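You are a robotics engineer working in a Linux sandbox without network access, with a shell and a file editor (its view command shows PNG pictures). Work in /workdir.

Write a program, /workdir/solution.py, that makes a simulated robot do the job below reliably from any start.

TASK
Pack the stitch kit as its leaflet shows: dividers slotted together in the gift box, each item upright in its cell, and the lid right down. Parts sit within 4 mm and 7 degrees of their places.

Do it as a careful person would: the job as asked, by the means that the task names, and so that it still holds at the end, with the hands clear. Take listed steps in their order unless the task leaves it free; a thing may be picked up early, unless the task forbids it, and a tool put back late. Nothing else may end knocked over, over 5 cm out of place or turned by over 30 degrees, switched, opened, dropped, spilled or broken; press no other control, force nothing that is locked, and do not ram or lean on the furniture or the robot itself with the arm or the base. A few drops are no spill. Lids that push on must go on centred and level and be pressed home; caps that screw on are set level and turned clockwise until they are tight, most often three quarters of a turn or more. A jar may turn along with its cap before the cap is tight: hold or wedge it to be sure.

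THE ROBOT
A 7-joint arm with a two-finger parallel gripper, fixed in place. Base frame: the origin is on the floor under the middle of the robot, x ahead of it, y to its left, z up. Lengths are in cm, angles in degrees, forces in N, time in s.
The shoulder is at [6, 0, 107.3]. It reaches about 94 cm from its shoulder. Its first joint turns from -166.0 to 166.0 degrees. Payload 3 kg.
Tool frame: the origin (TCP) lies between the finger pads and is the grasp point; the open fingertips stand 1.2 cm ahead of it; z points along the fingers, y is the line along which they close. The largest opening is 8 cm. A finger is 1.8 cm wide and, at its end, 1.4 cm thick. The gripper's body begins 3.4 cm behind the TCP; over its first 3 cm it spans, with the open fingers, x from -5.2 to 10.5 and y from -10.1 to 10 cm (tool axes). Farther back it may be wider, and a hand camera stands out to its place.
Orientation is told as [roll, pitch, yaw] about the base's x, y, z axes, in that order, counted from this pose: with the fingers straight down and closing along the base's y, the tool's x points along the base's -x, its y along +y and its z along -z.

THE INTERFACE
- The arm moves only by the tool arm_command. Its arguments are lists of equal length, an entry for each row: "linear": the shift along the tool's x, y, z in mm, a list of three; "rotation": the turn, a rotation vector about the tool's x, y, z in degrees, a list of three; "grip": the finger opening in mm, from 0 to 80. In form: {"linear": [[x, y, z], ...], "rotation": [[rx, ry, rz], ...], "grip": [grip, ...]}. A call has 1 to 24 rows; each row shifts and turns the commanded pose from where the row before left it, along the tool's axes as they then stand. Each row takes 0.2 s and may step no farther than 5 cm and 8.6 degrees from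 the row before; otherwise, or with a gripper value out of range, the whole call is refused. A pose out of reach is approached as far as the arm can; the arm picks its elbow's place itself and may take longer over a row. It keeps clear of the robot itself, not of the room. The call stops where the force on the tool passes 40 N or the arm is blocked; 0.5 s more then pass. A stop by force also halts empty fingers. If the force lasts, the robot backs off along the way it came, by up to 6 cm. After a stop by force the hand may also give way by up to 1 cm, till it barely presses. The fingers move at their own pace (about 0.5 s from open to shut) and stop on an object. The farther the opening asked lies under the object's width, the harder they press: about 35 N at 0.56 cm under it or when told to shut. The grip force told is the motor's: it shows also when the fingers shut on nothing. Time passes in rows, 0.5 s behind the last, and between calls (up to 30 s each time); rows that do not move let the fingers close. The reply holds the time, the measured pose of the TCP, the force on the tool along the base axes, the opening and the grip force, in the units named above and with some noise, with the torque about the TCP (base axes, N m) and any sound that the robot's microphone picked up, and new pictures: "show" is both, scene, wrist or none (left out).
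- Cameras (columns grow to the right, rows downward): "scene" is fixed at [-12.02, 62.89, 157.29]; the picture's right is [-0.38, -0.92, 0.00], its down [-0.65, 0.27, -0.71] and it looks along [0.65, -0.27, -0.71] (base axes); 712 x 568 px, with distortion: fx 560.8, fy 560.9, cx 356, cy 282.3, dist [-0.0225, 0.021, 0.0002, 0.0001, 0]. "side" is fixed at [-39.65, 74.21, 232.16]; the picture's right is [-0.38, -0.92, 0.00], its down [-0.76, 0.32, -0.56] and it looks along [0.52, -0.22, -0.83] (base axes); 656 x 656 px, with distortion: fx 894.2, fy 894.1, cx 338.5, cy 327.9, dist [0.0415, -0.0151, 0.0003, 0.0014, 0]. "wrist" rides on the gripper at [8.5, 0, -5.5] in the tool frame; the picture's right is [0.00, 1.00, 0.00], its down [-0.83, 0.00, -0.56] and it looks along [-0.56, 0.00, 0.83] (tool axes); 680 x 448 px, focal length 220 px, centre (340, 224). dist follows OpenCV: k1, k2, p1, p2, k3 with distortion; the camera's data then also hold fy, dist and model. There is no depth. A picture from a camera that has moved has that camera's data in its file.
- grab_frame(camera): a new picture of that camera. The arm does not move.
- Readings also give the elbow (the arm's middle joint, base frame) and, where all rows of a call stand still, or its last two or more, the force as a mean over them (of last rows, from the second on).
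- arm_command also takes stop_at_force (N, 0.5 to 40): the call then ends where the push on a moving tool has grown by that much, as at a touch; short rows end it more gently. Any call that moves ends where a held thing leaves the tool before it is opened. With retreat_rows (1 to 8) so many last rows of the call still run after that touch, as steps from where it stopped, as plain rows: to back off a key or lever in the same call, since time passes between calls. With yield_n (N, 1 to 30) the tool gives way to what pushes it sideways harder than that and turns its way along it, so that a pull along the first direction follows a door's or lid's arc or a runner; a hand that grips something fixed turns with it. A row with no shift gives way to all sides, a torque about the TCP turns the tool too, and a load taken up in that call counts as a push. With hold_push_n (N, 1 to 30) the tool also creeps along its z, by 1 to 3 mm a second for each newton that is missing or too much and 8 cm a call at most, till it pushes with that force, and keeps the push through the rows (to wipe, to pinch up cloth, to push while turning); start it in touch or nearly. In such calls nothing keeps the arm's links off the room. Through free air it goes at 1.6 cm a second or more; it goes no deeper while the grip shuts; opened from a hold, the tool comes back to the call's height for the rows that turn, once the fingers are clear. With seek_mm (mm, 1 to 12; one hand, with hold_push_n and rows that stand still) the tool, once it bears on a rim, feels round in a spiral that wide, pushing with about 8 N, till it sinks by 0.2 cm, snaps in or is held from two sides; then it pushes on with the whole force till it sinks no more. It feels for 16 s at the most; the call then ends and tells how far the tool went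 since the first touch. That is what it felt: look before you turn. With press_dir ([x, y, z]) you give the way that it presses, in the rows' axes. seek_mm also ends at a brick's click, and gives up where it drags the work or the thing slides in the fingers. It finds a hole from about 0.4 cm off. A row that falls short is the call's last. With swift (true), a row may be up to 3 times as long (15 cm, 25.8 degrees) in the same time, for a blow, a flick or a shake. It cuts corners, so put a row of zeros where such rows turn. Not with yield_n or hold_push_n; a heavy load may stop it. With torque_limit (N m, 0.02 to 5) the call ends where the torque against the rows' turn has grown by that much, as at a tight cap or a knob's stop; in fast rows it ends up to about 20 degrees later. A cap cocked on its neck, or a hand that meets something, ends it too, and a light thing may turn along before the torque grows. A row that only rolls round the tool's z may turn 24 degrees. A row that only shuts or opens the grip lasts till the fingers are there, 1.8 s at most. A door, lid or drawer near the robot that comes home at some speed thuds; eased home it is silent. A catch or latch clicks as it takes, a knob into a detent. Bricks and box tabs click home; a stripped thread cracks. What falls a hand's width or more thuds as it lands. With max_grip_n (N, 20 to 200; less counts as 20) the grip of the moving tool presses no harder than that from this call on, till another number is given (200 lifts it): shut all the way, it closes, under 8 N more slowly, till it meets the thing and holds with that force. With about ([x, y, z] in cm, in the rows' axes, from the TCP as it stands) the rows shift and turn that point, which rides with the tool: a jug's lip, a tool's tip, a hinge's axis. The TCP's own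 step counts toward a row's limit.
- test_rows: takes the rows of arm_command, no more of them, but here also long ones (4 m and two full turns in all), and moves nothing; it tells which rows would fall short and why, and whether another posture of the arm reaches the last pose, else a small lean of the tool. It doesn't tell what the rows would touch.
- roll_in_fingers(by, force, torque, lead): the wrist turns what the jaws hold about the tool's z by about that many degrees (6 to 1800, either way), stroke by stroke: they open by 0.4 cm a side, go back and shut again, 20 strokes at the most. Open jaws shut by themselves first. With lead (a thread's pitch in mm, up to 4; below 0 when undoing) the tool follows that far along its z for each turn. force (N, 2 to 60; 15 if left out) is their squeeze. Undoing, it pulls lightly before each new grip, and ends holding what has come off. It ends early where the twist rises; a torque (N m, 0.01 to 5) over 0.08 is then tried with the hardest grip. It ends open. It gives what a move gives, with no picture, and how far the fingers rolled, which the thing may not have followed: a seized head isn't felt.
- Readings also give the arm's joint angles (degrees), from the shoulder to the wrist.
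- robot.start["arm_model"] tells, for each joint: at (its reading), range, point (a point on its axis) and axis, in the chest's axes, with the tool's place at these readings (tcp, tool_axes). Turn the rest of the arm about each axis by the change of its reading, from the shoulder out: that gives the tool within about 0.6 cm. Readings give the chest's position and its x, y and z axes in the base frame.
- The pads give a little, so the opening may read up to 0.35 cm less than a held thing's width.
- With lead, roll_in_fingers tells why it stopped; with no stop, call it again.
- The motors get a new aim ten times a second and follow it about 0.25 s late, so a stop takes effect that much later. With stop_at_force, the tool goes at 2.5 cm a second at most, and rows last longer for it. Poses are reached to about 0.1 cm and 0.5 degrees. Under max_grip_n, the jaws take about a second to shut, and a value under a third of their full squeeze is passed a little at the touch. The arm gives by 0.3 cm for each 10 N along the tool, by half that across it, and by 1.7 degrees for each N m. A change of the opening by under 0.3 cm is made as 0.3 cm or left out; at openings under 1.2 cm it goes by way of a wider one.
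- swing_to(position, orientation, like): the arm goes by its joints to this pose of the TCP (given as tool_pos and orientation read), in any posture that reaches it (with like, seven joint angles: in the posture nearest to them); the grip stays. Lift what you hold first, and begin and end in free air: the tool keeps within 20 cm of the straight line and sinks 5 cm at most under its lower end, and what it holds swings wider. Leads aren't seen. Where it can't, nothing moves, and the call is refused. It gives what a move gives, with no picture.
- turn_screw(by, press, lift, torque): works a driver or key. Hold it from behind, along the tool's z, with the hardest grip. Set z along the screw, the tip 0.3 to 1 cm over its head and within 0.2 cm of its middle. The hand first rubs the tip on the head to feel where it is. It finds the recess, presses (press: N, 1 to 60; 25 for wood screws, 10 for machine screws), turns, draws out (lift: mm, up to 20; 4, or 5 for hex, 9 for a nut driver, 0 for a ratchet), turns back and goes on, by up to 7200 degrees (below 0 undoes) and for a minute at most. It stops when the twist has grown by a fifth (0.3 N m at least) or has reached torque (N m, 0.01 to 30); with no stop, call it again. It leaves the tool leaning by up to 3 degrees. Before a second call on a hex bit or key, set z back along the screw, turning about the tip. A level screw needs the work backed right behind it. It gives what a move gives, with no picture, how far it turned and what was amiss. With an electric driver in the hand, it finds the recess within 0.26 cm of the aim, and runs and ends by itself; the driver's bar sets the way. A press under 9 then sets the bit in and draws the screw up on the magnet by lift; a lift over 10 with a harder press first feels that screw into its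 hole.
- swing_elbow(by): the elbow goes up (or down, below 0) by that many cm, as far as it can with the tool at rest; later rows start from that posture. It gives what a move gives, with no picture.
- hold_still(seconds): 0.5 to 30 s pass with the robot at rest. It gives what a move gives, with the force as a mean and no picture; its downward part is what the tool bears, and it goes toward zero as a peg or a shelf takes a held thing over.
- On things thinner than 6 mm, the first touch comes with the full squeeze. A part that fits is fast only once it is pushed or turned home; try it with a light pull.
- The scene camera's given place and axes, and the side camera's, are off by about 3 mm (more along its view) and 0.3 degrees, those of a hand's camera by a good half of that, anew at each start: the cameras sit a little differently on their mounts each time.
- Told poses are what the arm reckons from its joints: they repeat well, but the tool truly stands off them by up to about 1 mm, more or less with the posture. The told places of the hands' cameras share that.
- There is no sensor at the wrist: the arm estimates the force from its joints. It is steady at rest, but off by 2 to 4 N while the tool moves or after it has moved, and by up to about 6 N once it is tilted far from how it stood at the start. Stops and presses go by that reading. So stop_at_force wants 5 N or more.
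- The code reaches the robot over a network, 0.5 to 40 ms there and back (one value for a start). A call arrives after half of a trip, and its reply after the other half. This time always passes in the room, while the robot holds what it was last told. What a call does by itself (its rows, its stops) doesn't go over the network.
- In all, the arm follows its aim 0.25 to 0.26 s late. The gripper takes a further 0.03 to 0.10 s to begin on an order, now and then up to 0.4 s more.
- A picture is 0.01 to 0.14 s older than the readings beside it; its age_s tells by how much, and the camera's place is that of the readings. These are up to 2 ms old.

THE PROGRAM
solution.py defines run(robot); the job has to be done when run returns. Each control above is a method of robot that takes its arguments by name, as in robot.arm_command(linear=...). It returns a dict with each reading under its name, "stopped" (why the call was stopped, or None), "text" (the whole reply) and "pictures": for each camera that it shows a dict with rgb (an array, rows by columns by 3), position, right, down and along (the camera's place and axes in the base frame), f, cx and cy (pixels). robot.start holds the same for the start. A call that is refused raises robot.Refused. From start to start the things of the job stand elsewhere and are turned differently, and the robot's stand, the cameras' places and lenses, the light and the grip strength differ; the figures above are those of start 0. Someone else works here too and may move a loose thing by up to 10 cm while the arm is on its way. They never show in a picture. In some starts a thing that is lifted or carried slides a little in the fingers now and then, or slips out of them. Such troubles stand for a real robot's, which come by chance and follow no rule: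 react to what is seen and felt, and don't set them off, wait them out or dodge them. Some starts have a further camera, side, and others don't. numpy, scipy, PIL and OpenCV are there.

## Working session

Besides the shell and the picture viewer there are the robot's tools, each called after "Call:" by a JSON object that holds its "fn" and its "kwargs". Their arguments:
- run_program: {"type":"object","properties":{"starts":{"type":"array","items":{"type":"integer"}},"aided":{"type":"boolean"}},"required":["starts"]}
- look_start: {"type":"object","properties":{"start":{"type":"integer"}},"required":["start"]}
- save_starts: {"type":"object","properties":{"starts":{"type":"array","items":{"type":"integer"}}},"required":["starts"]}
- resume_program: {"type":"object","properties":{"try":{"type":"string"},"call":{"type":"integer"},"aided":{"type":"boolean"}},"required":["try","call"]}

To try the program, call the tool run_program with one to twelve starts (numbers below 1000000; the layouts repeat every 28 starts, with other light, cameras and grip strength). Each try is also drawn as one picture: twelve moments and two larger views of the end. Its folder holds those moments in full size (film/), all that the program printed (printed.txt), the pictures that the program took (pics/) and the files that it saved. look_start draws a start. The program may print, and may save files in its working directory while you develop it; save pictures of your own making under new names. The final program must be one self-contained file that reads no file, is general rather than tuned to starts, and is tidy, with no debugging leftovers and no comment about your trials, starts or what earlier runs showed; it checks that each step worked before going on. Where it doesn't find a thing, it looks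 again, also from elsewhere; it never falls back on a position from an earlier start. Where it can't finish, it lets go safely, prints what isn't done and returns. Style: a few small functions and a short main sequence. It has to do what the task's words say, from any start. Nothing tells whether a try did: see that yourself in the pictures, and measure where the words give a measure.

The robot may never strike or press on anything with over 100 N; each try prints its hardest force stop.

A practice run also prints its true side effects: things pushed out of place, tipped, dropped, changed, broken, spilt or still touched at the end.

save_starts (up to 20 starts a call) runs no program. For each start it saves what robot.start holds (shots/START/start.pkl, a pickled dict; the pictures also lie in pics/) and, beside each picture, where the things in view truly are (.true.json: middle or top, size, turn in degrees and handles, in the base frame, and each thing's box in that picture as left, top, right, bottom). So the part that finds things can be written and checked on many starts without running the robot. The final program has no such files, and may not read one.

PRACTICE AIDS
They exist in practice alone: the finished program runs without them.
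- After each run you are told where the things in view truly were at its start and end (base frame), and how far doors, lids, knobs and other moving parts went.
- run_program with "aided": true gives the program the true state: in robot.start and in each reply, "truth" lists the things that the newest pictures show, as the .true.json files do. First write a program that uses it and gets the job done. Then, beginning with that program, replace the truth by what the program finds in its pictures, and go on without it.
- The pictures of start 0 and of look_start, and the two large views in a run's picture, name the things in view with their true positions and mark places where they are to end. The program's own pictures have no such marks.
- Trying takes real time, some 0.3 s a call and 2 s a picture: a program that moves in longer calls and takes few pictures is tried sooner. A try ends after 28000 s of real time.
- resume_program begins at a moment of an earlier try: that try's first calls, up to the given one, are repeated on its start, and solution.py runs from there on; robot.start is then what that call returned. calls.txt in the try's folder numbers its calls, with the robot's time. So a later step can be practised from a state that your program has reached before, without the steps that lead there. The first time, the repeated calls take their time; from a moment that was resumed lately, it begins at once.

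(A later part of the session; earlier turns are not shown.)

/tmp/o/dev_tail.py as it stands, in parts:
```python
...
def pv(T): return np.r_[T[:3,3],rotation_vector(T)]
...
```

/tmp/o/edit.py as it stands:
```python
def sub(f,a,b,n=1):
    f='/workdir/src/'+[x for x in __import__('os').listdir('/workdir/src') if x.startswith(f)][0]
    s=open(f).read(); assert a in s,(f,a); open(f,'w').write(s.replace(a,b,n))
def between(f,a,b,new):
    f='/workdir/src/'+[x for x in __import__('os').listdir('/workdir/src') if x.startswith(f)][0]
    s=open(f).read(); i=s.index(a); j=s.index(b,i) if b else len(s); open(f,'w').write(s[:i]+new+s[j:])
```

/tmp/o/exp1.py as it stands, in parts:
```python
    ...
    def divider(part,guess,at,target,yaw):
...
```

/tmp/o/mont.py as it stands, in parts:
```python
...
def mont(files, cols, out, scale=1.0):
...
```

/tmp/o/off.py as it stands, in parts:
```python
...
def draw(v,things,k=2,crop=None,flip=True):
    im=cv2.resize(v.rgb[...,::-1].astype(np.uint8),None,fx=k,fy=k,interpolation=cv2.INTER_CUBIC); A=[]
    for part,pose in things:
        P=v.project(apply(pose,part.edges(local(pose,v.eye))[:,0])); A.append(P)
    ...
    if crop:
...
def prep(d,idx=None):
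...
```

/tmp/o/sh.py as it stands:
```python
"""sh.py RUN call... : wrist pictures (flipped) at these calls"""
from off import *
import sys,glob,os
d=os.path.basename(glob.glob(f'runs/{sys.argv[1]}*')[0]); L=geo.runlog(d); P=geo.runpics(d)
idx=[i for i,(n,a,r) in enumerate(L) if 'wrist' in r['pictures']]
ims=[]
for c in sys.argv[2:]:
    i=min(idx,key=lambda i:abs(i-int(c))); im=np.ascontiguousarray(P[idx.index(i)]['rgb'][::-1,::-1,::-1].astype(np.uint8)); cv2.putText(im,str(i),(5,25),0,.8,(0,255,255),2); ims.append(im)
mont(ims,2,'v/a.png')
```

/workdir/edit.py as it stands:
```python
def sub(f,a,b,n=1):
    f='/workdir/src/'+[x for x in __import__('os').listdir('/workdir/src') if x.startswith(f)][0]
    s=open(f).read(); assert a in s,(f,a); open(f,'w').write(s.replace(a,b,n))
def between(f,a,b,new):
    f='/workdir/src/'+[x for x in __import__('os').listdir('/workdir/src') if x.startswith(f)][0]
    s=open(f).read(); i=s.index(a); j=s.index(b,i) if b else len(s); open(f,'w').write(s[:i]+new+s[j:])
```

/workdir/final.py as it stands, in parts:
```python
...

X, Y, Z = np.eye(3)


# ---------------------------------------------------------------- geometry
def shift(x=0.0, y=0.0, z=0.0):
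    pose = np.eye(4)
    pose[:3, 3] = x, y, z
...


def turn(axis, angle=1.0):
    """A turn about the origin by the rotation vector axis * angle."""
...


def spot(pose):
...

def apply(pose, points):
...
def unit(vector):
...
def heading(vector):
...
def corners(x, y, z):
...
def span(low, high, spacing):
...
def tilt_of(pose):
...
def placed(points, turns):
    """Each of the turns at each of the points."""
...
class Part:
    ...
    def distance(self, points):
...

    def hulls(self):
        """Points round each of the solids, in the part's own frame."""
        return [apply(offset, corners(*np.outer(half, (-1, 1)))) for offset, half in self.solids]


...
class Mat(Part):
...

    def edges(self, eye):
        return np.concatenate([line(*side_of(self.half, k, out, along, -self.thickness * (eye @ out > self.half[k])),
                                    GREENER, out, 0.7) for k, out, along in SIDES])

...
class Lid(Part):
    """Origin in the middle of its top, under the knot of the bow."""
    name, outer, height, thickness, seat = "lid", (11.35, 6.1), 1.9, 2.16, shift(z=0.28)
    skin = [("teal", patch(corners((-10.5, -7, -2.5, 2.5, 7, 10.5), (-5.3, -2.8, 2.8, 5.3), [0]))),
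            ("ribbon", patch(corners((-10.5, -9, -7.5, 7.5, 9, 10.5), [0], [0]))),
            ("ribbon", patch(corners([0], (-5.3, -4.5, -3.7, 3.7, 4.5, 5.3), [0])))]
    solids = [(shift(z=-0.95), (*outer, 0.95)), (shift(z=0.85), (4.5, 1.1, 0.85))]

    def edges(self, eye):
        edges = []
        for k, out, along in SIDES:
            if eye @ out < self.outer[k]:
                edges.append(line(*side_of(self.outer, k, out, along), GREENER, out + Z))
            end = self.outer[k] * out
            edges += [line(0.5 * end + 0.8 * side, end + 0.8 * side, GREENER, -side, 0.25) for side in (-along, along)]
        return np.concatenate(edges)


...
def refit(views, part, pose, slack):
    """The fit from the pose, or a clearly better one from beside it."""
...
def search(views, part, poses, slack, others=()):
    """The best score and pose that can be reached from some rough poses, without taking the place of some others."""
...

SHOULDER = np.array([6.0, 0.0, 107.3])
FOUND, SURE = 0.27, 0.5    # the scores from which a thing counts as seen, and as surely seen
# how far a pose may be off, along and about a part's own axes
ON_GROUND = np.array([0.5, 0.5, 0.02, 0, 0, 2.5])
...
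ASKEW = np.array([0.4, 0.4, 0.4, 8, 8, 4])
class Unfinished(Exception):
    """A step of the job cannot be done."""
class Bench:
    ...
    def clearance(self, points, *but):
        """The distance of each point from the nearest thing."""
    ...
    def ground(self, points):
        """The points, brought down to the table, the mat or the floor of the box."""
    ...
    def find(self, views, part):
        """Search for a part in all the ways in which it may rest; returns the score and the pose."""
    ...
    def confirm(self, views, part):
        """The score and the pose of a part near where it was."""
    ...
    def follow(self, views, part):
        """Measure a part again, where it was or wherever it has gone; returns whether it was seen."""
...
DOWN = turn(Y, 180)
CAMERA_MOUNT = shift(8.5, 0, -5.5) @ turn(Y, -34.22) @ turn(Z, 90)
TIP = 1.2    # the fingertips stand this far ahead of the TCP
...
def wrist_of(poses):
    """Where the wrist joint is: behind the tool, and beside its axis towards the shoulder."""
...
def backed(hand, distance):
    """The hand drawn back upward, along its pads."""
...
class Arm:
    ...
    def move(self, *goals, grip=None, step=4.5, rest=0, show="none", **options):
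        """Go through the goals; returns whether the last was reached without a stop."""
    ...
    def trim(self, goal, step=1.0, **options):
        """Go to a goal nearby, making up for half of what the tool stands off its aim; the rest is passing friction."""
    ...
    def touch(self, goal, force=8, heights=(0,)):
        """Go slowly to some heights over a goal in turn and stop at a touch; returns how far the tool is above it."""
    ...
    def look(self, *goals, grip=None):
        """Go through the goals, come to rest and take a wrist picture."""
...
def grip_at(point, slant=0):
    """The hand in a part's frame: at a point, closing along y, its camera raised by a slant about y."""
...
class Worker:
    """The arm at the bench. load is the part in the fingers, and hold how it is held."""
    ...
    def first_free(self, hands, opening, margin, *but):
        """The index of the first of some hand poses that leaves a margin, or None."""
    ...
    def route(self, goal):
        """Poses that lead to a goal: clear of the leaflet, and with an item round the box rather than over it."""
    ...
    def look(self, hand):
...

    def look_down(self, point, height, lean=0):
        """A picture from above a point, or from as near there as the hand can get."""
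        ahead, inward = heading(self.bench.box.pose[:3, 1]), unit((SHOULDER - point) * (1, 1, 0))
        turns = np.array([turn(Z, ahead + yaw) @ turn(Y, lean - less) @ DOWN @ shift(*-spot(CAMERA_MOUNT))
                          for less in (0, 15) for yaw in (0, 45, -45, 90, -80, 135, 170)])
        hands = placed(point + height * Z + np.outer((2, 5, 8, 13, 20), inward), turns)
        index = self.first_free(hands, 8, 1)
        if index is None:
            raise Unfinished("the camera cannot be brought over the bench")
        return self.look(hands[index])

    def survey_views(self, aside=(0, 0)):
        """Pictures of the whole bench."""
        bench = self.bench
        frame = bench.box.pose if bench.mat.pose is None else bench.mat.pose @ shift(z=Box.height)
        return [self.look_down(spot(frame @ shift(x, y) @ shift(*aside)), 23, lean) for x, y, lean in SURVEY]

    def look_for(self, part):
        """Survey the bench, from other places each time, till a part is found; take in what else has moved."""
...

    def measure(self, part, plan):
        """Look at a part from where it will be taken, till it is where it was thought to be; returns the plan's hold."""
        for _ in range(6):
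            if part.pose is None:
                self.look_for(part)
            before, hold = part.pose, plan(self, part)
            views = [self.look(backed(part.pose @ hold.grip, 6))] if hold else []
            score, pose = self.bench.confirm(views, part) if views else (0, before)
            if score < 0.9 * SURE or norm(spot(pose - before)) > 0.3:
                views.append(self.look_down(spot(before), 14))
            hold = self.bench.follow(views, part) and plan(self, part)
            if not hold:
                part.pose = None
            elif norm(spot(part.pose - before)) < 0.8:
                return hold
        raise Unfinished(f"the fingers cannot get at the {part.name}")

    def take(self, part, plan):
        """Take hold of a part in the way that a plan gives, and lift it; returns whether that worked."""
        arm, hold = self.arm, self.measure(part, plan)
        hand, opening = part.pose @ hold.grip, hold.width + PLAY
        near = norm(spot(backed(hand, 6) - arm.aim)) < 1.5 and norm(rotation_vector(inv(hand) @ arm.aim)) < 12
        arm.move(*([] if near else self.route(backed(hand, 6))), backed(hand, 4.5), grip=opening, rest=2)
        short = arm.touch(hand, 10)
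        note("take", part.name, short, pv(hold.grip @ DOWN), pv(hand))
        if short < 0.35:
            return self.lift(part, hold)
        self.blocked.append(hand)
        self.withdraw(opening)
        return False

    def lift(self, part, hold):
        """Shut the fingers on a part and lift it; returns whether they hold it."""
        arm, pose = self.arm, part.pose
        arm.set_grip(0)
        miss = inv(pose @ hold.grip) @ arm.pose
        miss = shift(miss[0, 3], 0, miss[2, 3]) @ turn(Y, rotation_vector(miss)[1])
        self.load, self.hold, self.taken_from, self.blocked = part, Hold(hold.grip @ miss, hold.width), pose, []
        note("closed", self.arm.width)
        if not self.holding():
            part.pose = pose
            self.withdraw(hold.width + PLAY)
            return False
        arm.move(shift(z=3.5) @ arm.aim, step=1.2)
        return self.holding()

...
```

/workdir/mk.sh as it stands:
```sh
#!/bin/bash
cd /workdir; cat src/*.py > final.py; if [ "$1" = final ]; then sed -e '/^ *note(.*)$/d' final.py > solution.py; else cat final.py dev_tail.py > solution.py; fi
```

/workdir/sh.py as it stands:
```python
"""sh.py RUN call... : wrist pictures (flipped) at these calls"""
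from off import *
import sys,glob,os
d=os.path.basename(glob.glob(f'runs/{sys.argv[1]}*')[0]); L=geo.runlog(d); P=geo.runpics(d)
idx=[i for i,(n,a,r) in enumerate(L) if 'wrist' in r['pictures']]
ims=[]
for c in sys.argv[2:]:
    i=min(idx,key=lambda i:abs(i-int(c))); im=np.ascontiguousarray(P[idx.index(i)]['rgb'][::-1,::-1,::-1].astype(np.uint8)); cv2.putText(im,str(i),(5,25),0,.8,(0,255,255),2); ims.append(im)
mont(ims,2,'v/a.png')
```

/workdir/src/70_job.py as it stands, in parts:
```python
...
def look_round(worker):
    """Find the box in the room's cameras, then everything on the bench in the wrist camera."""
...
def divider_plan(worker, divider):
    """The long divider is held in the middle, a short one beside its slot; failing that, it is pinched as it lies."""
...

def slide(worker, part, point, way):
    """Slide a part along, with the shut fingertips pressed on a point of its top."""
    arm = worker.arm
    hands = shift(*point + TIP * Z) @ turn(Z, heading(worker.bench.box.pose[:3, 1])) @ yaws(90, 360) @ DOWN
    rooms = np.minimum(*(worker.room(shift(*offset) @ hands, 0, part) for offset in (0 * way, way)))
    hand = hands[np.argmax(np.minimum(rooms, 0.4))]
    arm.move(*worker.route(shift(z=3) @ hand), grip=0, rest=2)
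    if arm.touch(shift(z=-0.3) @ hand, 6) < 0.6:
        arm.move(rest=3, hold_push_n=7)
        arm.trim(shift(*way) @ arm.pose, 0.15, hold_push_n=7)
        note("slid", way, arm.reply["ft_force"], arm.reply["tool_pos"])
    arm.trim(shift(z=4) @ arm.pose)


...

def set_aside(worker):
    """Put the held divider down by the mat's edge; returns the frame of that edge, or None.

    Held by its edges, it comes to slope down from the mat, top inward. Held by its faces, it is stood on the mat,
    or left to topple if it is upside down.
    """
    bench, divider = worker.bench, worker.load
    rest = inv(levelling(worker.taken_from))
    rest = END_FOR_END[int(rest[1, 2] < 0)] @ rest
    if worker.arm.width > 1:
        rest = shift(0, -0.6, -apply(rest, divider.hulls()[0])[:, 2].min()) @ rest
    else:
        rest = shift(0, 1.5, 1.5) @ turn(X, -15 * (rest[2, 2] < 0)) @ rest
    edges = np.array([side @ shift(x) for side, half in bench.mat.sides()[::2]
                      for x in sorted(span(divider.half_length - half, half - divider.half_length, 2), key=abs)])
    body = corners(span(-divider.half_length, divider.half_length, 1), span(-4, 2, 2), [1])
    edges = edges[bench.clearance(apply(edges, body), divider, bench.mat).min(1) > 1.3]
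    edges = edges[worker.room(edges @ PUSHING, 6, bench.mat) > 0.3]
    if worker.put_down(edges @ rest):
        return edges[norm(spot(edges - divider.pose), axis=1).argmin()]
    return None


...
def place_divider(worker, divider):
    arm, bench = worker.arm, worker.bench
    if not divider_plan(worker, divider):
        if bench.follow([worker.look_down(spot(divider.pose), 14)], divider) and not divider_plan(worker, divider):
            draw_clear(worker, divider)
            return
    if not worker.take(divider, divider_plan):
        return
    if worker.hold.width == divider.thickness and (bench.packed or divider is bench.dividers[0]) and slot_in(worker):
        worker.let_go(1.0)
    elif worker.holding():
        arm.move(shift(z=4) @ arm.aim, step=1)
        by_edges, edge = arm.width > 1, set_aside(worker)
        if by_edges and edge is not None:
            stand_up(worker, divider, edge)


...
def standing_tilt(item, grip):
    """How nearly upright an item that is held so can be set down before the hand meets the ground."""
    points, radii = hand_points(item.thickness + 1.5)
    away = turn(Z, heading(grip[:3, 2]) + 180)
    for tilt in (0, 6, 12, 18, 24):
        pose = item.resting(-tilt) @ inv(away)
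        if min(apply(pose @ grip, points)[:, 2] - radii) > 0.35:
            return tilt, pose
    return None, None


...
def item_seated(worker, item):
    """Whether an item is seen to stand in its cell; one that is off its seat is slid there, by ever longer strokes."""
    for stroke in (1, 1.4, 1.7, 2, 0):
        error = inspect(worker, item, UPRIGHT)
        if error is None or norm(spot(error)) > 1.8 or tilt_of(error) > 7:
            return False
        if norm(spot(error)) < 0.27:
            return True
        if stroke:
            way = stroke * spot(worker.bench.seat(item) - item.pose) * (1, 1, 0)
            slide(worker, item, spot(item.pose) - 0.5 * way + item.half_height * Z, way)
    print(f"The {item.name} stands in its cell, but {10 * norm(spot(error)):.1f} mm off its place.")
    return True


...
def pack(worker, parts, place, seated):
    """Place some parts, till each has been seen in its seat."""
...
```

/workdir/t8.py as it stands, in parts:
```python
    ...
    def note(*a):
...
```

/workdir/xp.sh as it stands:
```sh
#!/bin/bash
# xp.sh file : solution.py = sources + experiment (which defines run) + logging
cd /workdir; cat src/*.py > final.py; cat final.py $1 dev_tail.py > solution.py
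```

```bash
cd /workdir && export OMP_NUM_THREADS=1 OPENBLAS_NUM_THREADS=1; python3 - <<'E'
from edit import *
# parts: where to press
sub('20','''    def hulls(self):
        """Points round each of the solids, in the part's own frame."""
''','''    def crest(self, _way):
        """The point at which the fingertips press on the part to draw it along."""
        return np.array([*spot(self.pose)[:2], apply(self.pose, self.hulls()[0])[:, 2].max()])

    def body(self):
        """Points all through the part."""
        hull = self.hulls()[0]
        points = apply(self.pose, corners(*(span(low, high, 0.5) for low, high in zip(hull.min(0), hull.max(0)))))
        return points[self.distance(points) < 0.1]

    def hulls(self):
        """Points round each of the solids, in the part's own frame."""
''')
sub('20','''    solids = [(shift(z=-0.95), (*outer, 0.95)), (shift(z=0.85), (4.5, 1.1, 0.85))]
''','''    solids = [(shift(z=-0.95), (*outer, 0.95)), (shift(z=0.85), (4.5, 1.1, 0.85))]

    def crest(self, _way):
        return min(apply(self.pose, corners((-8.5, 8.5), (-3.7, 3.7), [0])), key=lambda point: norm(point - SHOULDER))
''')
sub('20','''    def edges(self, eye):
        starts, ends = self.outline''','''    def crest(self, way):
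        return spot(self.pose @ shift(z=1.5 * np.round(1.5 * self.pose[2, 2]).clip(-1, 1))) + 0.15 * Z + unit(way)

    def edges(self, eye):
        starts, ends = self.outline''')
sub('40','SHOULDER = np.array([6.0, 0.0, 107.3])\n','')
sub('10','X, Y, Z = np.eye(3)\n','X, Y, Z = np.eye(3)\nSHOULDER = np.array([6.0, 0.0, 107.3])\n')
# look_down keeps its target in view
between('60','    def look_down','    def survey_views','''    def look_down(self, point, height, lean=0):
        """A picture of a point from above, or from as near there as the hand can get."""
        ahead, inward = heading(self.bench.box.pose[:3, 1]), unit((SHOULDER - point) * (1, 1, 0))
        turns = np.array([turn(Z, ahead + yaw) @ turn(Y, lean - less) @ DOWN @ shift(*-spot(CAMERA_MOUNT))
                          for less in (0, 15, 30) for yaw in (0, 45, -45, 90, -80, 135, 170)])
        hands = placed(point + height * Z + np.outer((2, 5, 8, 13, 20), inward), turns)
        _, down, along = apply(inv(hands @ CAMERA_MOUNT), point[None])[:, 0].T
        hands = hands[np.abs(down / along + 0.2) < 0.6]
        index = self.first_free(hands, 8, 1)
        if index is None:
            raise Unfinished("the camera cannot be brought over the bench")
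        return self.look(hands[index])

''')
between('60','    def measure','        hand, opening = part.pose @ hold.grip','''    def measure(self, part, plan):
        """Look at a part from where it will be taken, till it is where it was thought to be.

        Returns the plan's hold, or None if the plan has none for the part as it lies.
        """
        for _ in range(6):
            if part.pose is None:
                self.look_for(part)
            before, hold = part.pose, plan(self, part)
            views = [self.look(backed(part.pose @ hold.grip, 6))] if hold else []
            score, pose = self.bench.confirm(views, part) if views else (0, before)
            if score < 0.9 * SURE or norm(spot(pose - before)) > 0.3:
                views.append(self.look_down(spot(before), 14))
            if not self.bench.follow(views, part):
                part.pose = None
            elif norm(spot(part.pose - before)) < 0.8:
                return plan(self, part)
        raise Unfinished(f"the {part.name} cannot be seen well")

    def take(self, part, plan):
        """Take a part in the way that a plan gives and lift it, or else draw it clear; returns whether it is held."""
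        arm, hold = self.arm, self.measure(part, plan)
        if hold is None:
            self.draw_clear(part, plan)
            return False
''')
sub('60','''    def lift(self, part, hold):''','''    def pressing_hand(self, part, point, way):
        """The room and the pose of the hand whose shut fingertips best slide a part by a point of its top."""
        slants = np.repeat((0, -15, 15, 28, 40), 8)
        hands = np.array([shift(*point) @ turn(Z, heading(self.bench.box.pose[:3, 1]) + yaw)
                          @ grip_at((0, 0, 0), slant) @ shift(0.9 * np.sign(slant), 0, -TIP)
                          for slant, yaw in zip(slants, itertools.cycle((0, 90, 180, 270, 30, -30, 150, 210)))])
        rooms = np.minimum(*(self.room(shift(*offset) @ hands, 0, part) for offset in (0 * way, way)))
        index = np.argmax(np.minimum(rooms, 0.4) - np.abs(slants) / 15)
        return rooms[index], hands[index]

    def slide(self, hand, way):
        """Press the shut fingertips down from a hand pose, and go some way with what is under them."""
        arm, press = self.arm, dict(hold_push_n=7, press_dir=(-hand[2, :3]).tolist())
        arm.move(*self.route(shift(z=3) @ hand), grip=0, rest=2)
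        if arm.touch(shift(z=-0.3) @ hand, 6) < 0.6:
            arm.move(rest=3, **press)
            arm.trim(shift(*way) @ arm.pose, 0.15, **press)
            note("slid", way, arm.reply["ft_force"], arm.reply["tool_pos"], pv(hand @ DOWN))
        arm.trim(shift(z=4) @ arm.pose)

    def draw_clear(self, part, plan):
        """Draw a part that lies too far off, or too close to something, to where a plan has a hold for it."""
        pose, body = part.pose, part.body() + 0.2 * Z
        for length, yaw in itertools.product((2, 3.5, 5, 7), (90, -90, 0, 180, 45, -45, 135, -135)):
            way, part.pose = length * turn(Z, heading(pose[:3, 0]) + yaw)[:3, 0], pose
            room, hand = self.pressing_hand(part, part.crest(way), way)
            part.pose = shift(*way) @ pose
            if room > 0 and self.bench.clearance(body + np.linspace(0.3 * way, way, 6)[:, None], part).min() > 0:
                if plan(self, part):
                    self.slide(hand, way)
                    return
        part.pose = None

    def lift(self, part, hold):''')
between('70','def slide(','def set_aside','')
sub('70','''    if not divider_plan(worker, divider):
        if bench.follow([worker.look_down(spot(divider.pose), 14)], divider) and not divider_plan(worker, divider):
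            draw_clear(worker, divider)
            return
''','')
sub('70','''            slide(worker, item, spot(item.pose) - 0.5 * way + item.half_height * Z, way)
''','''            worker.slide(worker.pressing_hand(item, item.crest(way) - 0.5 * way, way)[1], way)
''')
sub('70','''"""How nearly upright an item that is held so can be set down before the hand meets the ground."""''','''"""How nearly upright an item that is held so can be set down before the hand meets the ground or lies too flat."""''')
sub('70','''        if min(apply(pose @ grip, points)[:, 2] - radii) > 0.35:''','''        if min(apply(pose @ grip, points)[:, 2] - radii) > 0.35 and (pose @ grip)[2, 2] < -0.44:''')
E
./mk.sh; cat >> ksim.py <<'E'
def _fb(w,p,plan):
    got=[]; w.slide=lambda h,way:got.append((h,way)); w.draw_clear(p,plan)
    if got: w.log.append((np.round(got[0][1],1).tolist(),round(tilt_of(got[0][0]@DOWN))))
    return bool(got)
S.FALLBACK=_fb
E
python3 t45.py 1 420 > t45a.out & python3 t45.py 2 420 > t45b.out; wait; cat t45a.out t45b.out | cut -c1-200
```

```text
0 tape measure noplan dist 94.2 [-15.6   17.92  -4.68] tilt 0 []
6 green spool noplan dist 97.0 [-35.45  15.04  -2.7 ] tilt 0 []
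6 green spool noplan dist 98.5 [-39.04  15.23  -2.7 ] tilt 0 []
10 pin tin noplan dist 95.9 [-34.14  21.84  -4.65] tilt 26 []
10 pin tin noplan dist 95.6 [-31.46  22.27  -4.65] tilt 26 []
0 tape measure noplan dist 95.6 [-28.65  17.69  -4.68] tilt 0 []
Counter({'ok': 636, 'div': 257, 'noplan': 6})
6 green spool noplan dist 101.4 [-36.05  19.47  -3.6 ] tilt 0 []
10 pin tin noplan dist 95.4 [-29.62  22.38  -4.65] tilt 26 []
27 red spool noplan dist 88.7 [-20.82  21.93  -4.11] tilt 90 []
13 red spool noplan dist 94.6 [-31.02  22.53  -3.6 ] tilt 0 []
8 bead pot noplan dist 94.5 [-30.6   23.58  -4.  ] tilt 90 []
14 pin tin noplan dist 95.0 [-28.19  23.1   -4.65] tilt 0 []
6 red spool noplan dist 95.7 [-37.52  12.66  -2.7 ] tilt 0 []
12 black spool noplan dist 95.2 [-31.14  18.48  -3.6 ] tilt 0 []
Counter({'ok': 621, 'div': 283, 'noplan': 8})
```

```bash
cd /workdir && cat > x_far.py <<'E'

def run(robot):
    worker = Worker(robot); bench=worker.bench; arm=worker.arm
    look_round(worker)
    for head,yaw in ((75,180),(40,170)):
        for d in (70,70.7,71.0,71.3,71.6,71.9,70):
            lo,hi=60,100
            for _ in range(30):
                r=(lo+hi)/2; h=shift(*SHOULDER*(1,1,0))@turn(Z,head)@shift(r,0,86 if head>50 else 100)@turn(Z,yaw)@grip_at((0,0,0),38 if head>50 else 10)
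                if norm(wrist_of(h)-SHOULDER)>d: hi=r
                else: lo=r
            if head<50: continue
            ok=arm.move(*(worker.route(h) if d==70 else [h]),rest=2,step=4.5 if d==70 else .4)
            note('stretch',d,ok,pv(inv(h)@arm.pose),np.array(arm.reply['joint angles']),arm.reply['ft_force'],arm.reply['t'])
    lid=bench.lid
    worker.measure(lid,lid_plan)
    for k in range(2):
        way=4*unit((spot(lid.pose)-SHOULDER)*(1,1,0)); before=lid.pose
        room,hand=worker.pressing_hand(lid,lid.crest(way),way); note('out',room)
        worker.slide(hand,way); lid.pose=shift(*way)@lid.pose
        bench.follow([worker.look_down(spot(lid.pose),14)],lid); note('lid went',way,spot(lid.pose-before),norm(spot(lid.pose)-SHOULDER))
    pack(worker,[lid],place_lid,lid_seated)
    arm.move(shift(z=8) @ arm.aim, grip=8)
E
./xp.sh x_far.py
```

```text
(no output)
```

Call:
{"fn": "run_program", "kwargs": {"starts": [12,7], "aided": true}}

```text
start 12: the program ran to its end; ended at 226 s after 74 calls; force stops 0; side effects: none; picture: runs/031_start12/film.png
truly, at the start (base frame, cm): teal gift box middle [66.8, 38.5, 77.2], turned -45.0 degrees; long divider middle [57.0, 28.5, 76.4], turned -44.0 degrees; short divider middle [72.7, 19.5, 76.4], turned 46.0 degrees; short divider middle [76.4, 15.9, 76.4], turned 46.0 degrees; short divider middle [80.1, 12.2, 76.4], turned 46.0 degrees; short divider middle [83.8, 8.6, 76.4], turned 46.0 degrees; red thread spool middle [66.4, 27.3, 76.8], turned 126.0 degrees; yellow thread spool middle [40.3, 56.5, 76.8], turned 172.0 degrees; green thread spool middle [59.4, 58.5, 76.8], turned 85.0 degrees; blue thread spool middle [47.1, 45.4, 76.8], turned 72.0 degrees; purple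 thread spool middle [28.5, 53.7, 76.8], turned -141.0 degrees; black thread spool middle [51.0, 67.8, 76.8], turned 164.0 degrees; pink bead pot middle [36.3, 63.0, 76.7], turned -9.0 degrees; brass thimble middle [53.7, 51.2, 76.0], turned -139.0 degrees; orange tape measure middle [43.5, 49.9, 75.7], turned 107.0 degrees; silver pin tin middle [39.2, 43.0, 75.7], turned -159.0 degrees
truly, at the end (base frame, cm): teal gift box middle [66.6, 38.3, 77.2], turned -45.0 degrees; long divider middle [57.0, 28.5, 76.4], turned -44.0 degrees; short divider middle [72.7, 19.5, 76.4], turned 46.0 degrees; short divider middle [76.4, 15.9, 76.4], turned 46.0 degrees; short divider middle [80.1, 12.2, 76.4], turned 46.0 degrees; short divider middle [83.8, 8.6, 76.4], turned 46.0 degrees; red thread spool middle [66.4, 27.3, 76.8], turned 126.0 degrees; yellow thread spool middle [40.3, 56.5, 76.8], turned 172.0 degrees; green thread spool middle [59.4, 58.5, 76.8], turned 85.0 degrees; blue thread spool middle [47.1, 45.4, 76.8], turned 72.0 degrees; purple thread spool middle [28.5, 53.7, 76.8], turned -141.0 degrees; black thread spool middle [51.0, 67.8, 76.8], turned 164.0 degrees; pink bead pot middle [36.3, 63.0, 76.7], turned -9.0 degrees; brass thimble middle [53.7, 51.2, 76.0], turned -139.0 degrees; orange tape measure middle [43.5, 49.9, 75.7], turned 107.0 degrees; silver pin tin middle [39.3, 43.0, 75.7], turned -159.0 degrees

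start 7: the program crashed; ended at 464 s after 90 calls; force stops 0; side effects: none; picture: runs/031_start7/film.png
truly, at the start (base frame, cm): teal gift box middle [63.3, 42.1, 77.2], turned -45.0 degrees; long divider middle [53.7, 32.5, 76.4], turned -45.0 degrees; short divider middle [69.3, 23.3, 76.4], turned 45.0 degrees; short divider middle [73.0, 19.7, 76.4], turned 45.0 degrees; short divider middle [76.7, 16.0, 76.4], turned 45.0 degrees; short divider middle [80.3, 12.3, 76.4], turned 45.0 degrees; red thread spool middle [47.3, 44.1, 76.8], turned -16.0 degrees; yellow thread spool middle [39.4, 60.3, 76.8], turned 11.0 degrees; green thread spool middle [47.7, 62.9, 76.8], turned 74.0 degrees; blue thread spool middle [60.2, 32.3, 76.8], turned -110.0 degrees; purple thread spool middle [47.4, 74.3, 76.8], turned -19.0 degrees; black thread spool middle [51.7, 55.9, 76.8], turned -94.0 degrees; pink bead pot middle [32.4, 61.8, 76.7], turned -73.0 degrees; brass thimble middle [65.3, 28.6, 76.0], turned -153.0 degrees; orange tape measure middle [34.2, 43.8, 75.4], turned 27.0 degrees; silver pin tin middle [37.5, 71.7, 75.7], turned 26.0 degrees
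truly, at the end (base frame, cm): teal gift box middle [63.3, 42.1, 77.2], turned -45.0 degrees; long divider middle [53.8, 32.5, 76.4], turned -45.0 degrees; short divider middle [69.3, 23.3, 76.4], turned 45.0 degrees; short divider middle [73.0, 19.7, 76.4], turned 45.0 degrees; short divider middle [76.7, 16.0, 76.4], turned 45.0 degrees; short divider middle [80.3, 12.3, 76.4], turned 45.0 degrees; red thread spool middle [47.3, 44.1, 76.8], turned -16.0 degrees; yellow thread spool middle [39.4, 60.3, 76.8], turned 11.0 degrees; green thread spool middle [47.7, 62.9, 76.8], turned 75.0 degrees; blue thread spool middle [60.2, 32.3, 76.8], turned -110.0 degrees; purple thread spool middle [47.5, 74.3, 76.8], turned -19.0 degrees; black thread spool middle [51.7, 55.9, 76.8], turned -94.0 degrees; pink bead pot middle [32.4, 61.8, 76.7], turned -73.0 degrees; brass thimble middle [65.3, 28.6, 76.0], turned -153.0 degrees; orange tape measure middle [34.2, 43.8, 75.4], turned 27.0 degrees; silver pin tin middle [37.5, 71.7, 75.7], turned 26.0 degrees
Traceback (most recent call last):
  File "solution.py", line 1650, in run
    try: _run(_L)
         ~~~~^^^^
  File "solution.py", line 1623, in run
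    pack(worker,[lid],place_lid,lid_seated)
    ~~~~^^^^^^^^^^^^^^^^^^^^^^^^^^^^^^^^^^^
  File "solution.py", line 1579, in pack
    raise Unfinished(f"the {part.name} does not go in")
<run_path>.Unfinished: the lid does not go in
```

```bash
cd /workdir && for d in runs/031*; do echo $d; grep -v "found\|calib" $d/notes.txt | cut -c1-190 | sed 's/  */ /g'; done
```

```text
runs/031_start12
[9] mat 0.58
[9] box [ 66.77 38.4 79.51 -0. -0. -44.98] mat [ 0.01 -2.07 -4.6 -0. 0. 0.58] [40. 17.] leaflet [-3.08 21.03 -5.5 -0. 0. 5.73] [1. 1.07 1.21]
[11] stretch 70 True [ 0.04 -0.05 -0.04 0.14 -0.2 0.08] [ 55.3 77.2 39.7 48.9 -58.6 28.9 -156.6] [-0.5, 0.6, -0.3] 62.20
[12] stretch 70.70 True [-0.02 -0.03 -0.01 0.24 -0.2 0.08] [ 57.1 79.9 40.6 43.6 -57.2 30.6 -159.6] [-0.6, 0.0, -0.5] 63.50
[13] stretch 71.00 True [ 0. -0.04 0.05 0.24 -0.2 0.08] [ 58.3 81.5 41.1 40.2 -56.3 31.6 -161.4] [-1.4, -0.2, -0.6] 64.60
[14] stretch 71.30 True [ 0.02 -0.02 0.04 0.24 -0.2 0.08] [ 59.6 83.1 41.7 36.6 -55.3 32.8 -163.3] [-0.8, 0.2, -1.2] 65.80
[15] stretch 71.60 True [-0. 0.01 0.04 0.24 -0.2 0.08] [ 61.7 85.5 42.4 31.3 -53.9 34.4 -166.1] [-1.5, 1.1, -2.0] 66.90
[16] stretch 71.90 True [-0.03 -0.01 -0.03 0.18 0. 0.16] [ 66.4 85.5 30.2 27.1 -37.7 33.4 -170.9] [-0.4, 1.2, -1.3] 68.20
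[17] stretch 70 True [-0.09 -0.01 -0.07 0.18 0. 0.16] [ 59.6 73.3 28. 51.3 -44.4 24.3 -160. ] [-0.7, 1.5, -1.5] 69.90
[17] lid plan [ 0. 2.66 1.15 -14.78 23.86 -3.14]
[19] follow lid 0.76 [ 0.06 -0.05 -0.06 0. 0. 0.15]
[19] lid plan [ 0. 2.66 1.15 -14.78 23.86 -3.14]
[19] out 0.74
[21] STOP stopped in row 9: the force on the tool changed by as much as was asked; the commanded pose now lies on the row's line, as far along as the tool got F=[-1.0, 2.9, 3.4] z=[81.76, 27
[24] slid [ 3.84 1.12 -0. ] [-1.5, 1.0, 6.6] [85.62, 28.99, 78.23] [ 81.74 27.94 78.26 40. 5.27 -160.43]
[27] follow lid 0.81 [-0.03 0.24 0.01 0. -0. -0.72]
[27] lid went [ 3.84 1.12 -0. ] [3.69 0.93 0.01] 96.46
[27] out -99.00
[28] out of reach, approached as far as the arm can: row 3 (row 3: the arm is stretched; short by 1.1 cm and 4.0 degrees)
[29] out of reach, approached as far as the arm can: row 2 (row 2: the arm is stretched; short by 0.4 cm and 1.0 degrees)
[31] follow lid 0.00 [-0.06 -1.02 0. -0. -0. -0.15]
[31] then 0.74 [ 1.95 3.54 0.03 0. 0. 179.98]
[31] lid went [ 3.84 1.12 -0. ] [-0.05 -0.01 0.03] 96.41
[32] follow gift box 0.79 [-0. 0.02 0.02 -0. 0. 0.06]
[32] then 0.79 [-0. 0.02 0.02 -0. 0. 0.06]
[32] lid plan None
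[33] follow lid 0.80 [-0.01 -0.04 -0.03 0. -0. -0.01]
[33] lid plan None
[33] lid plan None
[33] lid plan None
[33] lid plan None
[33] lid plan None
[33] lid plan None
[33] lid plan None
[33] lid plan None
[33] lid plan None
[33] lid plan [ 0.6 2.66 1.15 -14.61 31.82 -4.19]
[36] STOP stopped in row 11: the force on the tool changed by as much as was asked; the commanded pose now lies on the row's line, as far along as the tool got F=[-0.7, 2.5, 2.7] z=[85.44, 2
[39] slid [-2.48 -2.47 0. ] [1.7, 3.6, 7.8] [83.12, 26.63, 78.25] [ 85.46 29. 78.27 39.98 5.29 -160.37]
[42] follow gift box 0.80 [-0. 0.01 0.01 -0. 0. 0.03]
[42] then 0.80 [-0. 0.01 0.01 -0. 0. 0.03]
[42] lid plan [ 0.6 2.66 1.15 -14.61 31.82 -4.19]
[44] follow lid 0.80 [ 0.3 -1.32 0. 0. -0. 3.21]
[44] lid plan None
[45] follow lid 0.75 [ 0.02 -0.07 -0. 0. -0. 0.15]
[45] lid plan None
[45] lid plan [ 0. 2.66 1.15 -14.78 23.86 -3.14]
[47] STOP stopped in row 9: the force on the tool changed by as much as was asked; the commanded pose now lies on the row's line, as far along as the tool got F=[-1.6, 2.1, 2.3] z=[83.67, 27
[49] slid [-1.33 -1.49 0. ] [0.6, 3.2, 6.9] [82.52, 26.25, 78.17] [ 83.73 27.56 78.18 5.91 -14.22 44.85]
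[51] follow gift box 0.80 [ 0.03 0.01 -0. -0. 0. -0. ]
[51] then 0.80 [ 0.03 0.01 -0. -0. 0. -0. ]
[51] lid plan [ 0. 2.66 1.15 -14.78 23.86 -3.14]
[53] follow lid 0.76 [ 0.01 -0.71 0.01 0. -0. 1.11]
[53] lid plan [ 0.6 2.66 1.15 -14.78 23.86 -3.14]
[55] STOP stopped in row 11: the force on the tool changed by as much as was asked; the commanded pose now lies on the row's line, as far along as the tool got F=[-0.1, 2.1, 1.7] z=[88.87, 2
[55] take lid 0.84 [ 0.6 2.66 1.15 -14.78 23.86 -3.14] [ 89.09 21.69 77.94 -157.23 63.22 -41.51]
[58] follow gift box 0.80 [-0.03 -0.03 -0. -0. 0. -0.06]
[58] then 0.80 [-0.03 -0.03 -0. -0. 0. -0.06]
[58] lid plan [ 0. 2.66 1.15 -14.61 31.82 -4.19]
[59] follow lid 0.81 [-0.06 0.16 -0.03 0. -0. 0.01]
[59] lid plan [ 0. 2.66 1.15 -14.61 31.82 -4.19]
[61] take lid 0.04 [ 0. 2.66 1.15 -14.61 31.82 -4.19] [ 89.49 21.14 77.92 -156.38 64.64 -53.2 ]
[62] closed 7.46
[64] held lid 0.27 0.64 [ 0.13 -0.11 -0.2 0.85 0.12 -0.37] 
[64] follow gift box 0.76 [-0.03 -0.27 -0. 0. -0. 0.21]
[64] then 0.76 [-0.03 -0.27 -0. 0. -0. 0.21]
[69] lid -0.19 [-0.1 0.01 0.16 -0.47 0.13 -0.03]
[70] STOP stopped in row 5: the force on the tool changed by as much as was asked; the commanded pose now lies on the row's line, as far along as the tool got F=[-2.0, 1.0, 5.8] z=[64.76, 36
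[73] lid on 0.84 [ 0.01 -0.21 -0.05 0.1 0.88 179.96]
runs/031_start7
[9] mat 0.53
[9] box [ 63.31 42.08 79.51 0. 0. -45.02] mat [-0. -1.47 -4.6 -0. 0. 0.01] [40. 17.] leaflet [-7.56 23.69 -5.5 -0. 0. 7.38] [1. 1.03 1.14]
[11] stretch 70 True [-0.01 -0.01 -0.02 -0.06 0. 0.08] [ 57.1 75.5 34.6 49.7 -53.1 26.9 -157.5] [-0.5, 0.1, -3.0] 61.10
[12] stretch 70.70 True [-0.06 -0.01 -0.04 -0.06 0. 0.08] [ 58.6 78.1 35.5 44.6 -51.8 28.7 -160.2] [0.8, 0.9, -2.3] 62.40
[13] stretch 71.00 True [-0.04 -0.06 0.01 -0.06 0. 0.08] [ 59.5 79.6 35.9 41.8 -51.1 29.7 -161.6] [0.5, 1.2, -3.5] 63.60
[14] stretch 71.30 True [ 0.01 -0.03 -0.04 -0.06 0. 0.08] [ 60.6 81.2 36.4 38.4 -50.2 30.9 -163.3] [1.0, 2.5, -3.9] 64.70
[15] stretch 71.60 True [-0.05 -0.06 -0.02 -0.06 0. 0.08] [ 62. 83.3 37. 34.2 -49.1 32.3 -165.4] [-0.2, 2.2, -2.9] 65.80
[16] stretch 71.90 True [-0.04 -0.08 -0.05 -0.06 0. 0.08] [ 67. 86.9 31.6 24.4 -39. 34.7 -171.2] [-0.7, 3.1, -2.2] 67.10
[17] stretch 70 True [-0.02 -0.07 -0.07 -0.06 0. 0.08] [ 58.7 74.1 30.4 50.6 -47.9 25.4 -158.8] [-0.2, 0.4, -2.4] 68.90
[17] lid plan [ 0.6 2.66 1.15 0. 23.49 178.46]
[19] follow lid 0.80 [-0.23 0.09 -0.05 0. 0. 0.18]
[19] lid plan [ 0. 2.66 1.15 -14.98 7.95 -1.05]
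[19] out 1.50
[22] STOP stopped in row 11: the force on the tool changed by as much as was asked; the commanded pose now lies on the row's line, as far along as the tool got F=[-0.8, -1.8, 0.2] z=[78.79, 
[25] slid [ 3.78 1.31 -0. ] [-2.0, -2.5, 7.6] [82.54, 32.73, 78.1] [ 78.95 31.64 78.17 21.55 2.83 -163.71]
[27] follow lid 0.77 [ 0.29 0.6 -0.02 0. -0. -1.33]
[27] lid went [ 3.78 1.31 -0. ] [ 3.15 1.09 -0.02] 94.21
[27] out 0.66
[29] STOP stopped in row 10: the force on the tool changed by as much as was asked; the commanded pose now lies on the row's line, as far along as the tool got F=[1.0, -3.1, -2.7] z=[81.58, 
[32] slid [ 3.78 1.31 -0. ] [-1.4, -0.8, 7.0] [85.46, 34.15, 78.13] [ 81.57 32.77 78.25 56.69 7.45 -155.76]
[34] follow lid 0.33 [ 0.03 -0.51 0. 0. -0. 1.25]
[34] then 0.41 [ -0.21 0.71 3.17 29.37 3.22 -20.76]
[34] lid went [ 3.78 1.31 -0. ] [3.41 0.67 3.17] 96.52
[35] follow gift box 0.86 [ 0.07 -0.03 -0.05 0. 0. 0.11]
[35] then 0.86 [ 0.07 -0.03 -0.05 0. 0. 0.11]
[35] lid plan None
[36] follow lid 0.55 [-0.1 0. 0.64 4.33 1.7 -2.06]
[36] then 0.55 [-0.1 0. 0.64 4.33 1.7 -2.06]
[36] lid plan None
[42] follow gift box 0.78 [-0.05 0.05 0.04 0. -0. -0.05]
[42] then 0.78 [-0.05 0.05 0.04 0. -0. -0.05]
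[43] follow gift box 0.87 [ 0.05 -0.06 -0.04 0. 0. 0.07]
[43] then 0.87 [ 0.05 -0.06 -0.04 0. 0. 0.07]
[43] lid plan None
[44] follow lid 0.76 [-0.07 -0.05 -0.14 0.12 0.17 -0.13]
[44] then 0.76 [-0.07 -0.05 -0.14 0.12 0.17 -0.13]
[44] lid plan None
[50] follow gift box 0.81 [-0.04 0.06 0.03 0. -0. -0.12]
[50] then 0.81 [-0.04 0.06 0.03 0. -0. -0.12]
[51] follow gift box 0.87 [ 0.03 -0.02 -0.03 0. 0. 0.11]
[51] then 0.87 [ 0.03 -0.02 -0.03 0. 0. 0.11]
[51] lid plan None
[52] follow lid 0.76 [-0.09 -0.07 -0.15 0.1 0.21 -0.11]
[52] then 0.76 [-0.09 -0.07 -0.15 0.1 0.21 -0.11]
[52] lid plan None
[58] follow gift box 0.80 [-0.04 0.02 0.03 0. -0. -0.04]
[58] then 0.80 [-0.04 0.02 0.03 0. -0. -0.04]
[59] follow gift box 0.87 [ 0.06 -0.03 -0.03 0. 0. 0.06]
[59] then 0.87 [ 0.06 -0.03 -0.03 0. 0. 0.06]
[59] lid plan None
[60] follow lid 0.76 [-0.09 -0.06 -0.15 0.19 0.25 -0.15]
[60] then 0.76 [-0.09 -0.06 -0.15 0.19 0.25 -0.15]
[60] lid plan None
[66] follow gift box 0.80 [-0.04 0.05 0.02 0. -0. -0.11]
[66] then 0.80 [-0.04 0.05 0.02 0. -0. -0.11]
[67] follow gift box 0.87 [ 0.04 -0.04 -0.02 0. 0. 0.1 ]
[67] then 0.87 [ 0.04 -0.04 -0.02 0. 0. 0.1 ]
[67] lid plan None
[68] follow lid 0.76 [-0.07 -0.06 -0.1 0.15 0.27 -0.11]
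[68] then 0.76 [-0.07 -0.06 -0.1 0.15 0.27 -0.11]
[68] lid plan None
[74] follow gift box 0.80 [-0.05 0.03 0.03 0. 0. -0.08]
[74] then 0.80 [-0.05 0.03 0.03 0. 0. -0.08]
[75] follow gift box 0.87 [ 0.04 -0.06 -0.03 0. 0. 0.06]
[75] then 0.87 [ 0.04 -0.06 -0.03 0. 0. 0.06]
[75] lid plan None
[76] follow lid 0.75 [-0.11 -0.09 -0.14 0.06 0.19 -0.1 ]
[76] then 0.75 [-0.11 -0.09 -0.14 0.06 0.19 -0.1 ]
[76] lid plan None
[82] follow gift box 0.80 [-0.03 0.05 0.02 0. -0. -0.07]
[82] then 0.80 [-0.03 0.05 0.02 0. -0. -0.07]
[83] follow gift box 0.87 [ 0.03 -0. -0.04 0. 0. 0.05]
[83] then 0.87 [ 0.03 -0. -0.04 0. 0. 0.05]
[83] lid plan None
[84] follow lid 0.76 [-0.07 -0.05 -0.12 0.15 0.25 -0.18]
[84] then 0.76 [-0.07 -0.05 -0.12 0.15 0.25 -0.18]
[84] lid plan None
[90] follow gift box 0.81 [-0.05 0.01 0.04 0. 0. -0.05]
[90] then 0.81 [-0.05 0.01 0.04 0. 0. -0.05]
```

```bash
cd /workdir && export OMP_NUM_THREADS=1 OPENBLAS_NUM_THREADS=1; python3 sh.py 031_start7 27 34 36 44; python3 -c "
import cv2; a=cv2.imread('/workdir/v/a.png'); cv2.imwrite('/workdir/v/a.png',cv2.resize(a,None,fx=.7,fy=.7,interpolation=cv2.INTER_AREA))"
```

```text
(no output)
```

View /workdir/v/a.png

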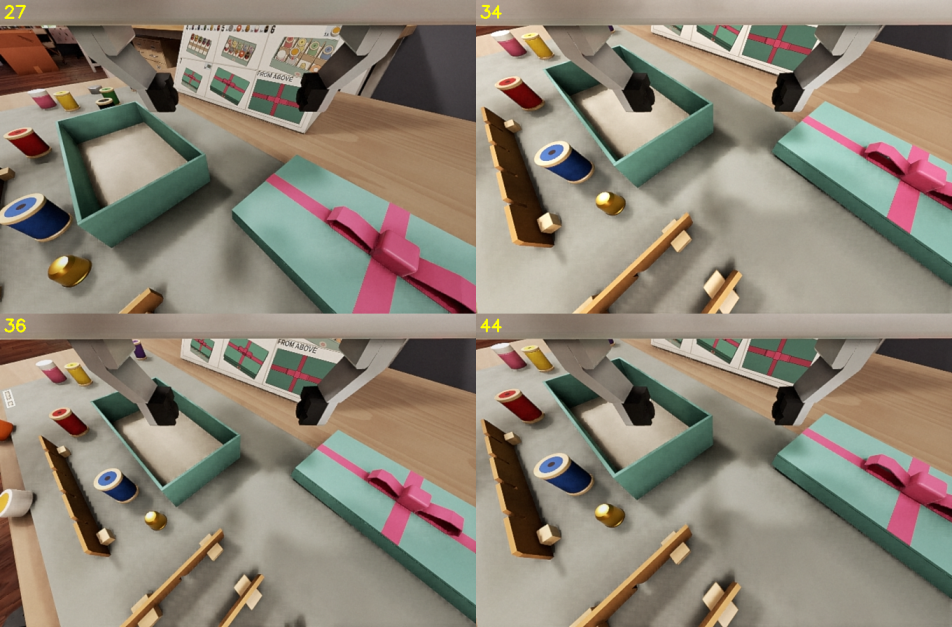

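```bash
cd /workdir && export OMP_NUM_THREADS=1 OPENBLAS_NUM_THREADS=1; ./mk.sh; grep "found lid" runs/031_start7/notes.txt; cat > t46.py <<'E'
from off import *
V,T,views,b=prep('031_start7')
lid=b.lid; p0=b.box.pose@shift(25.7,12.3,-2.68)
for ks in ([34],[36],[44],[45,46,47,48,49,50]):
    vs=[V[k] for k in ks if k in V]
    s,p=search(vs,lid,placed(apply(p0,corners(span(-4,4,1),span(-4,4,1),[0])),turn(Z,-45)@np.array([turn(Z,a) for a in(-10,0,10)])),ON_GROUND)
    s2,p2=refit(vs,lid,p,ASKEW)
    print(ks,round(s,2),pv(inv(b.box.pose)@p),round(s2,2),pv(inv(b.box.pose)@p2))
    lid.pose=None; s,p=b.find(vs,lid); print('   find',round(s,2),pv(inv(b.box.pose)@p))
mont([cv2.resize(draw(V[k],[(lid,p)],1),None,fx=.7,fy=.7) for k in (47,48,49,50)],2,'v/a.png')
E
python3 t46.py
```

```text
[9] found lid 0.78 [26.43  7.   -2.68] 0.00
[42] found lid 0.73 [29.89 13.46 -2.79] 4.57
[50] found lid 0.73 [29.88 13.46 -2.79] 4.60
[58] found lid 0.73 [29.89 13.43 -2.79] 4.54
[66] found lid 0.73 [29.88 13.45 -2.79] 4.57
[74] found lid 0.73 [29.86 13.43 -2.78] 4.62
[82] found lid 0.73 [29.89 13.46 -2.8 ] 4.57
[90] found lid 0.73 [29.89 13.45 -2.79] 4.58
[34] 0.34 [29.82 13.92 -2.68 -0.    0.   -0.07] 0.76 [29.98 13.54 -2.94 -4.3   1.64 -2.74]
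   find 0.33 [29.85 13.99 -2.73 -0.    0.   -0.02]
[36] 0.37 [29.88 13.85 -2.69 -0.    0.   -0.6 ] 0.79 [30.   13.52 -2.93 -4.39  1.62 -2.79]
   find 0.47 [ 29.42  12.26  -1.84   1.76   9.72 176.01]
[44] 0.34 [30.01 13.41 -2.65 -0.    0.   -3.15] 0.76 [29.99 13.53 -2.95 -4.3   1.68 -2.76]
   find 0.39 [ 29.78  12.78   0.42  -2.25  41.56 157.55]
[45, 46, 47, 48, 49, 50] 0.38 [29.86 13.39 -2.67 -0.    0.   -4.25] 0.86 [29.92 13.47 -2.8  -4.21  1.84 -2.67]
   find 0.73 [29.92 13.47 -2.8  -4.22  1.84 -2.67]
```

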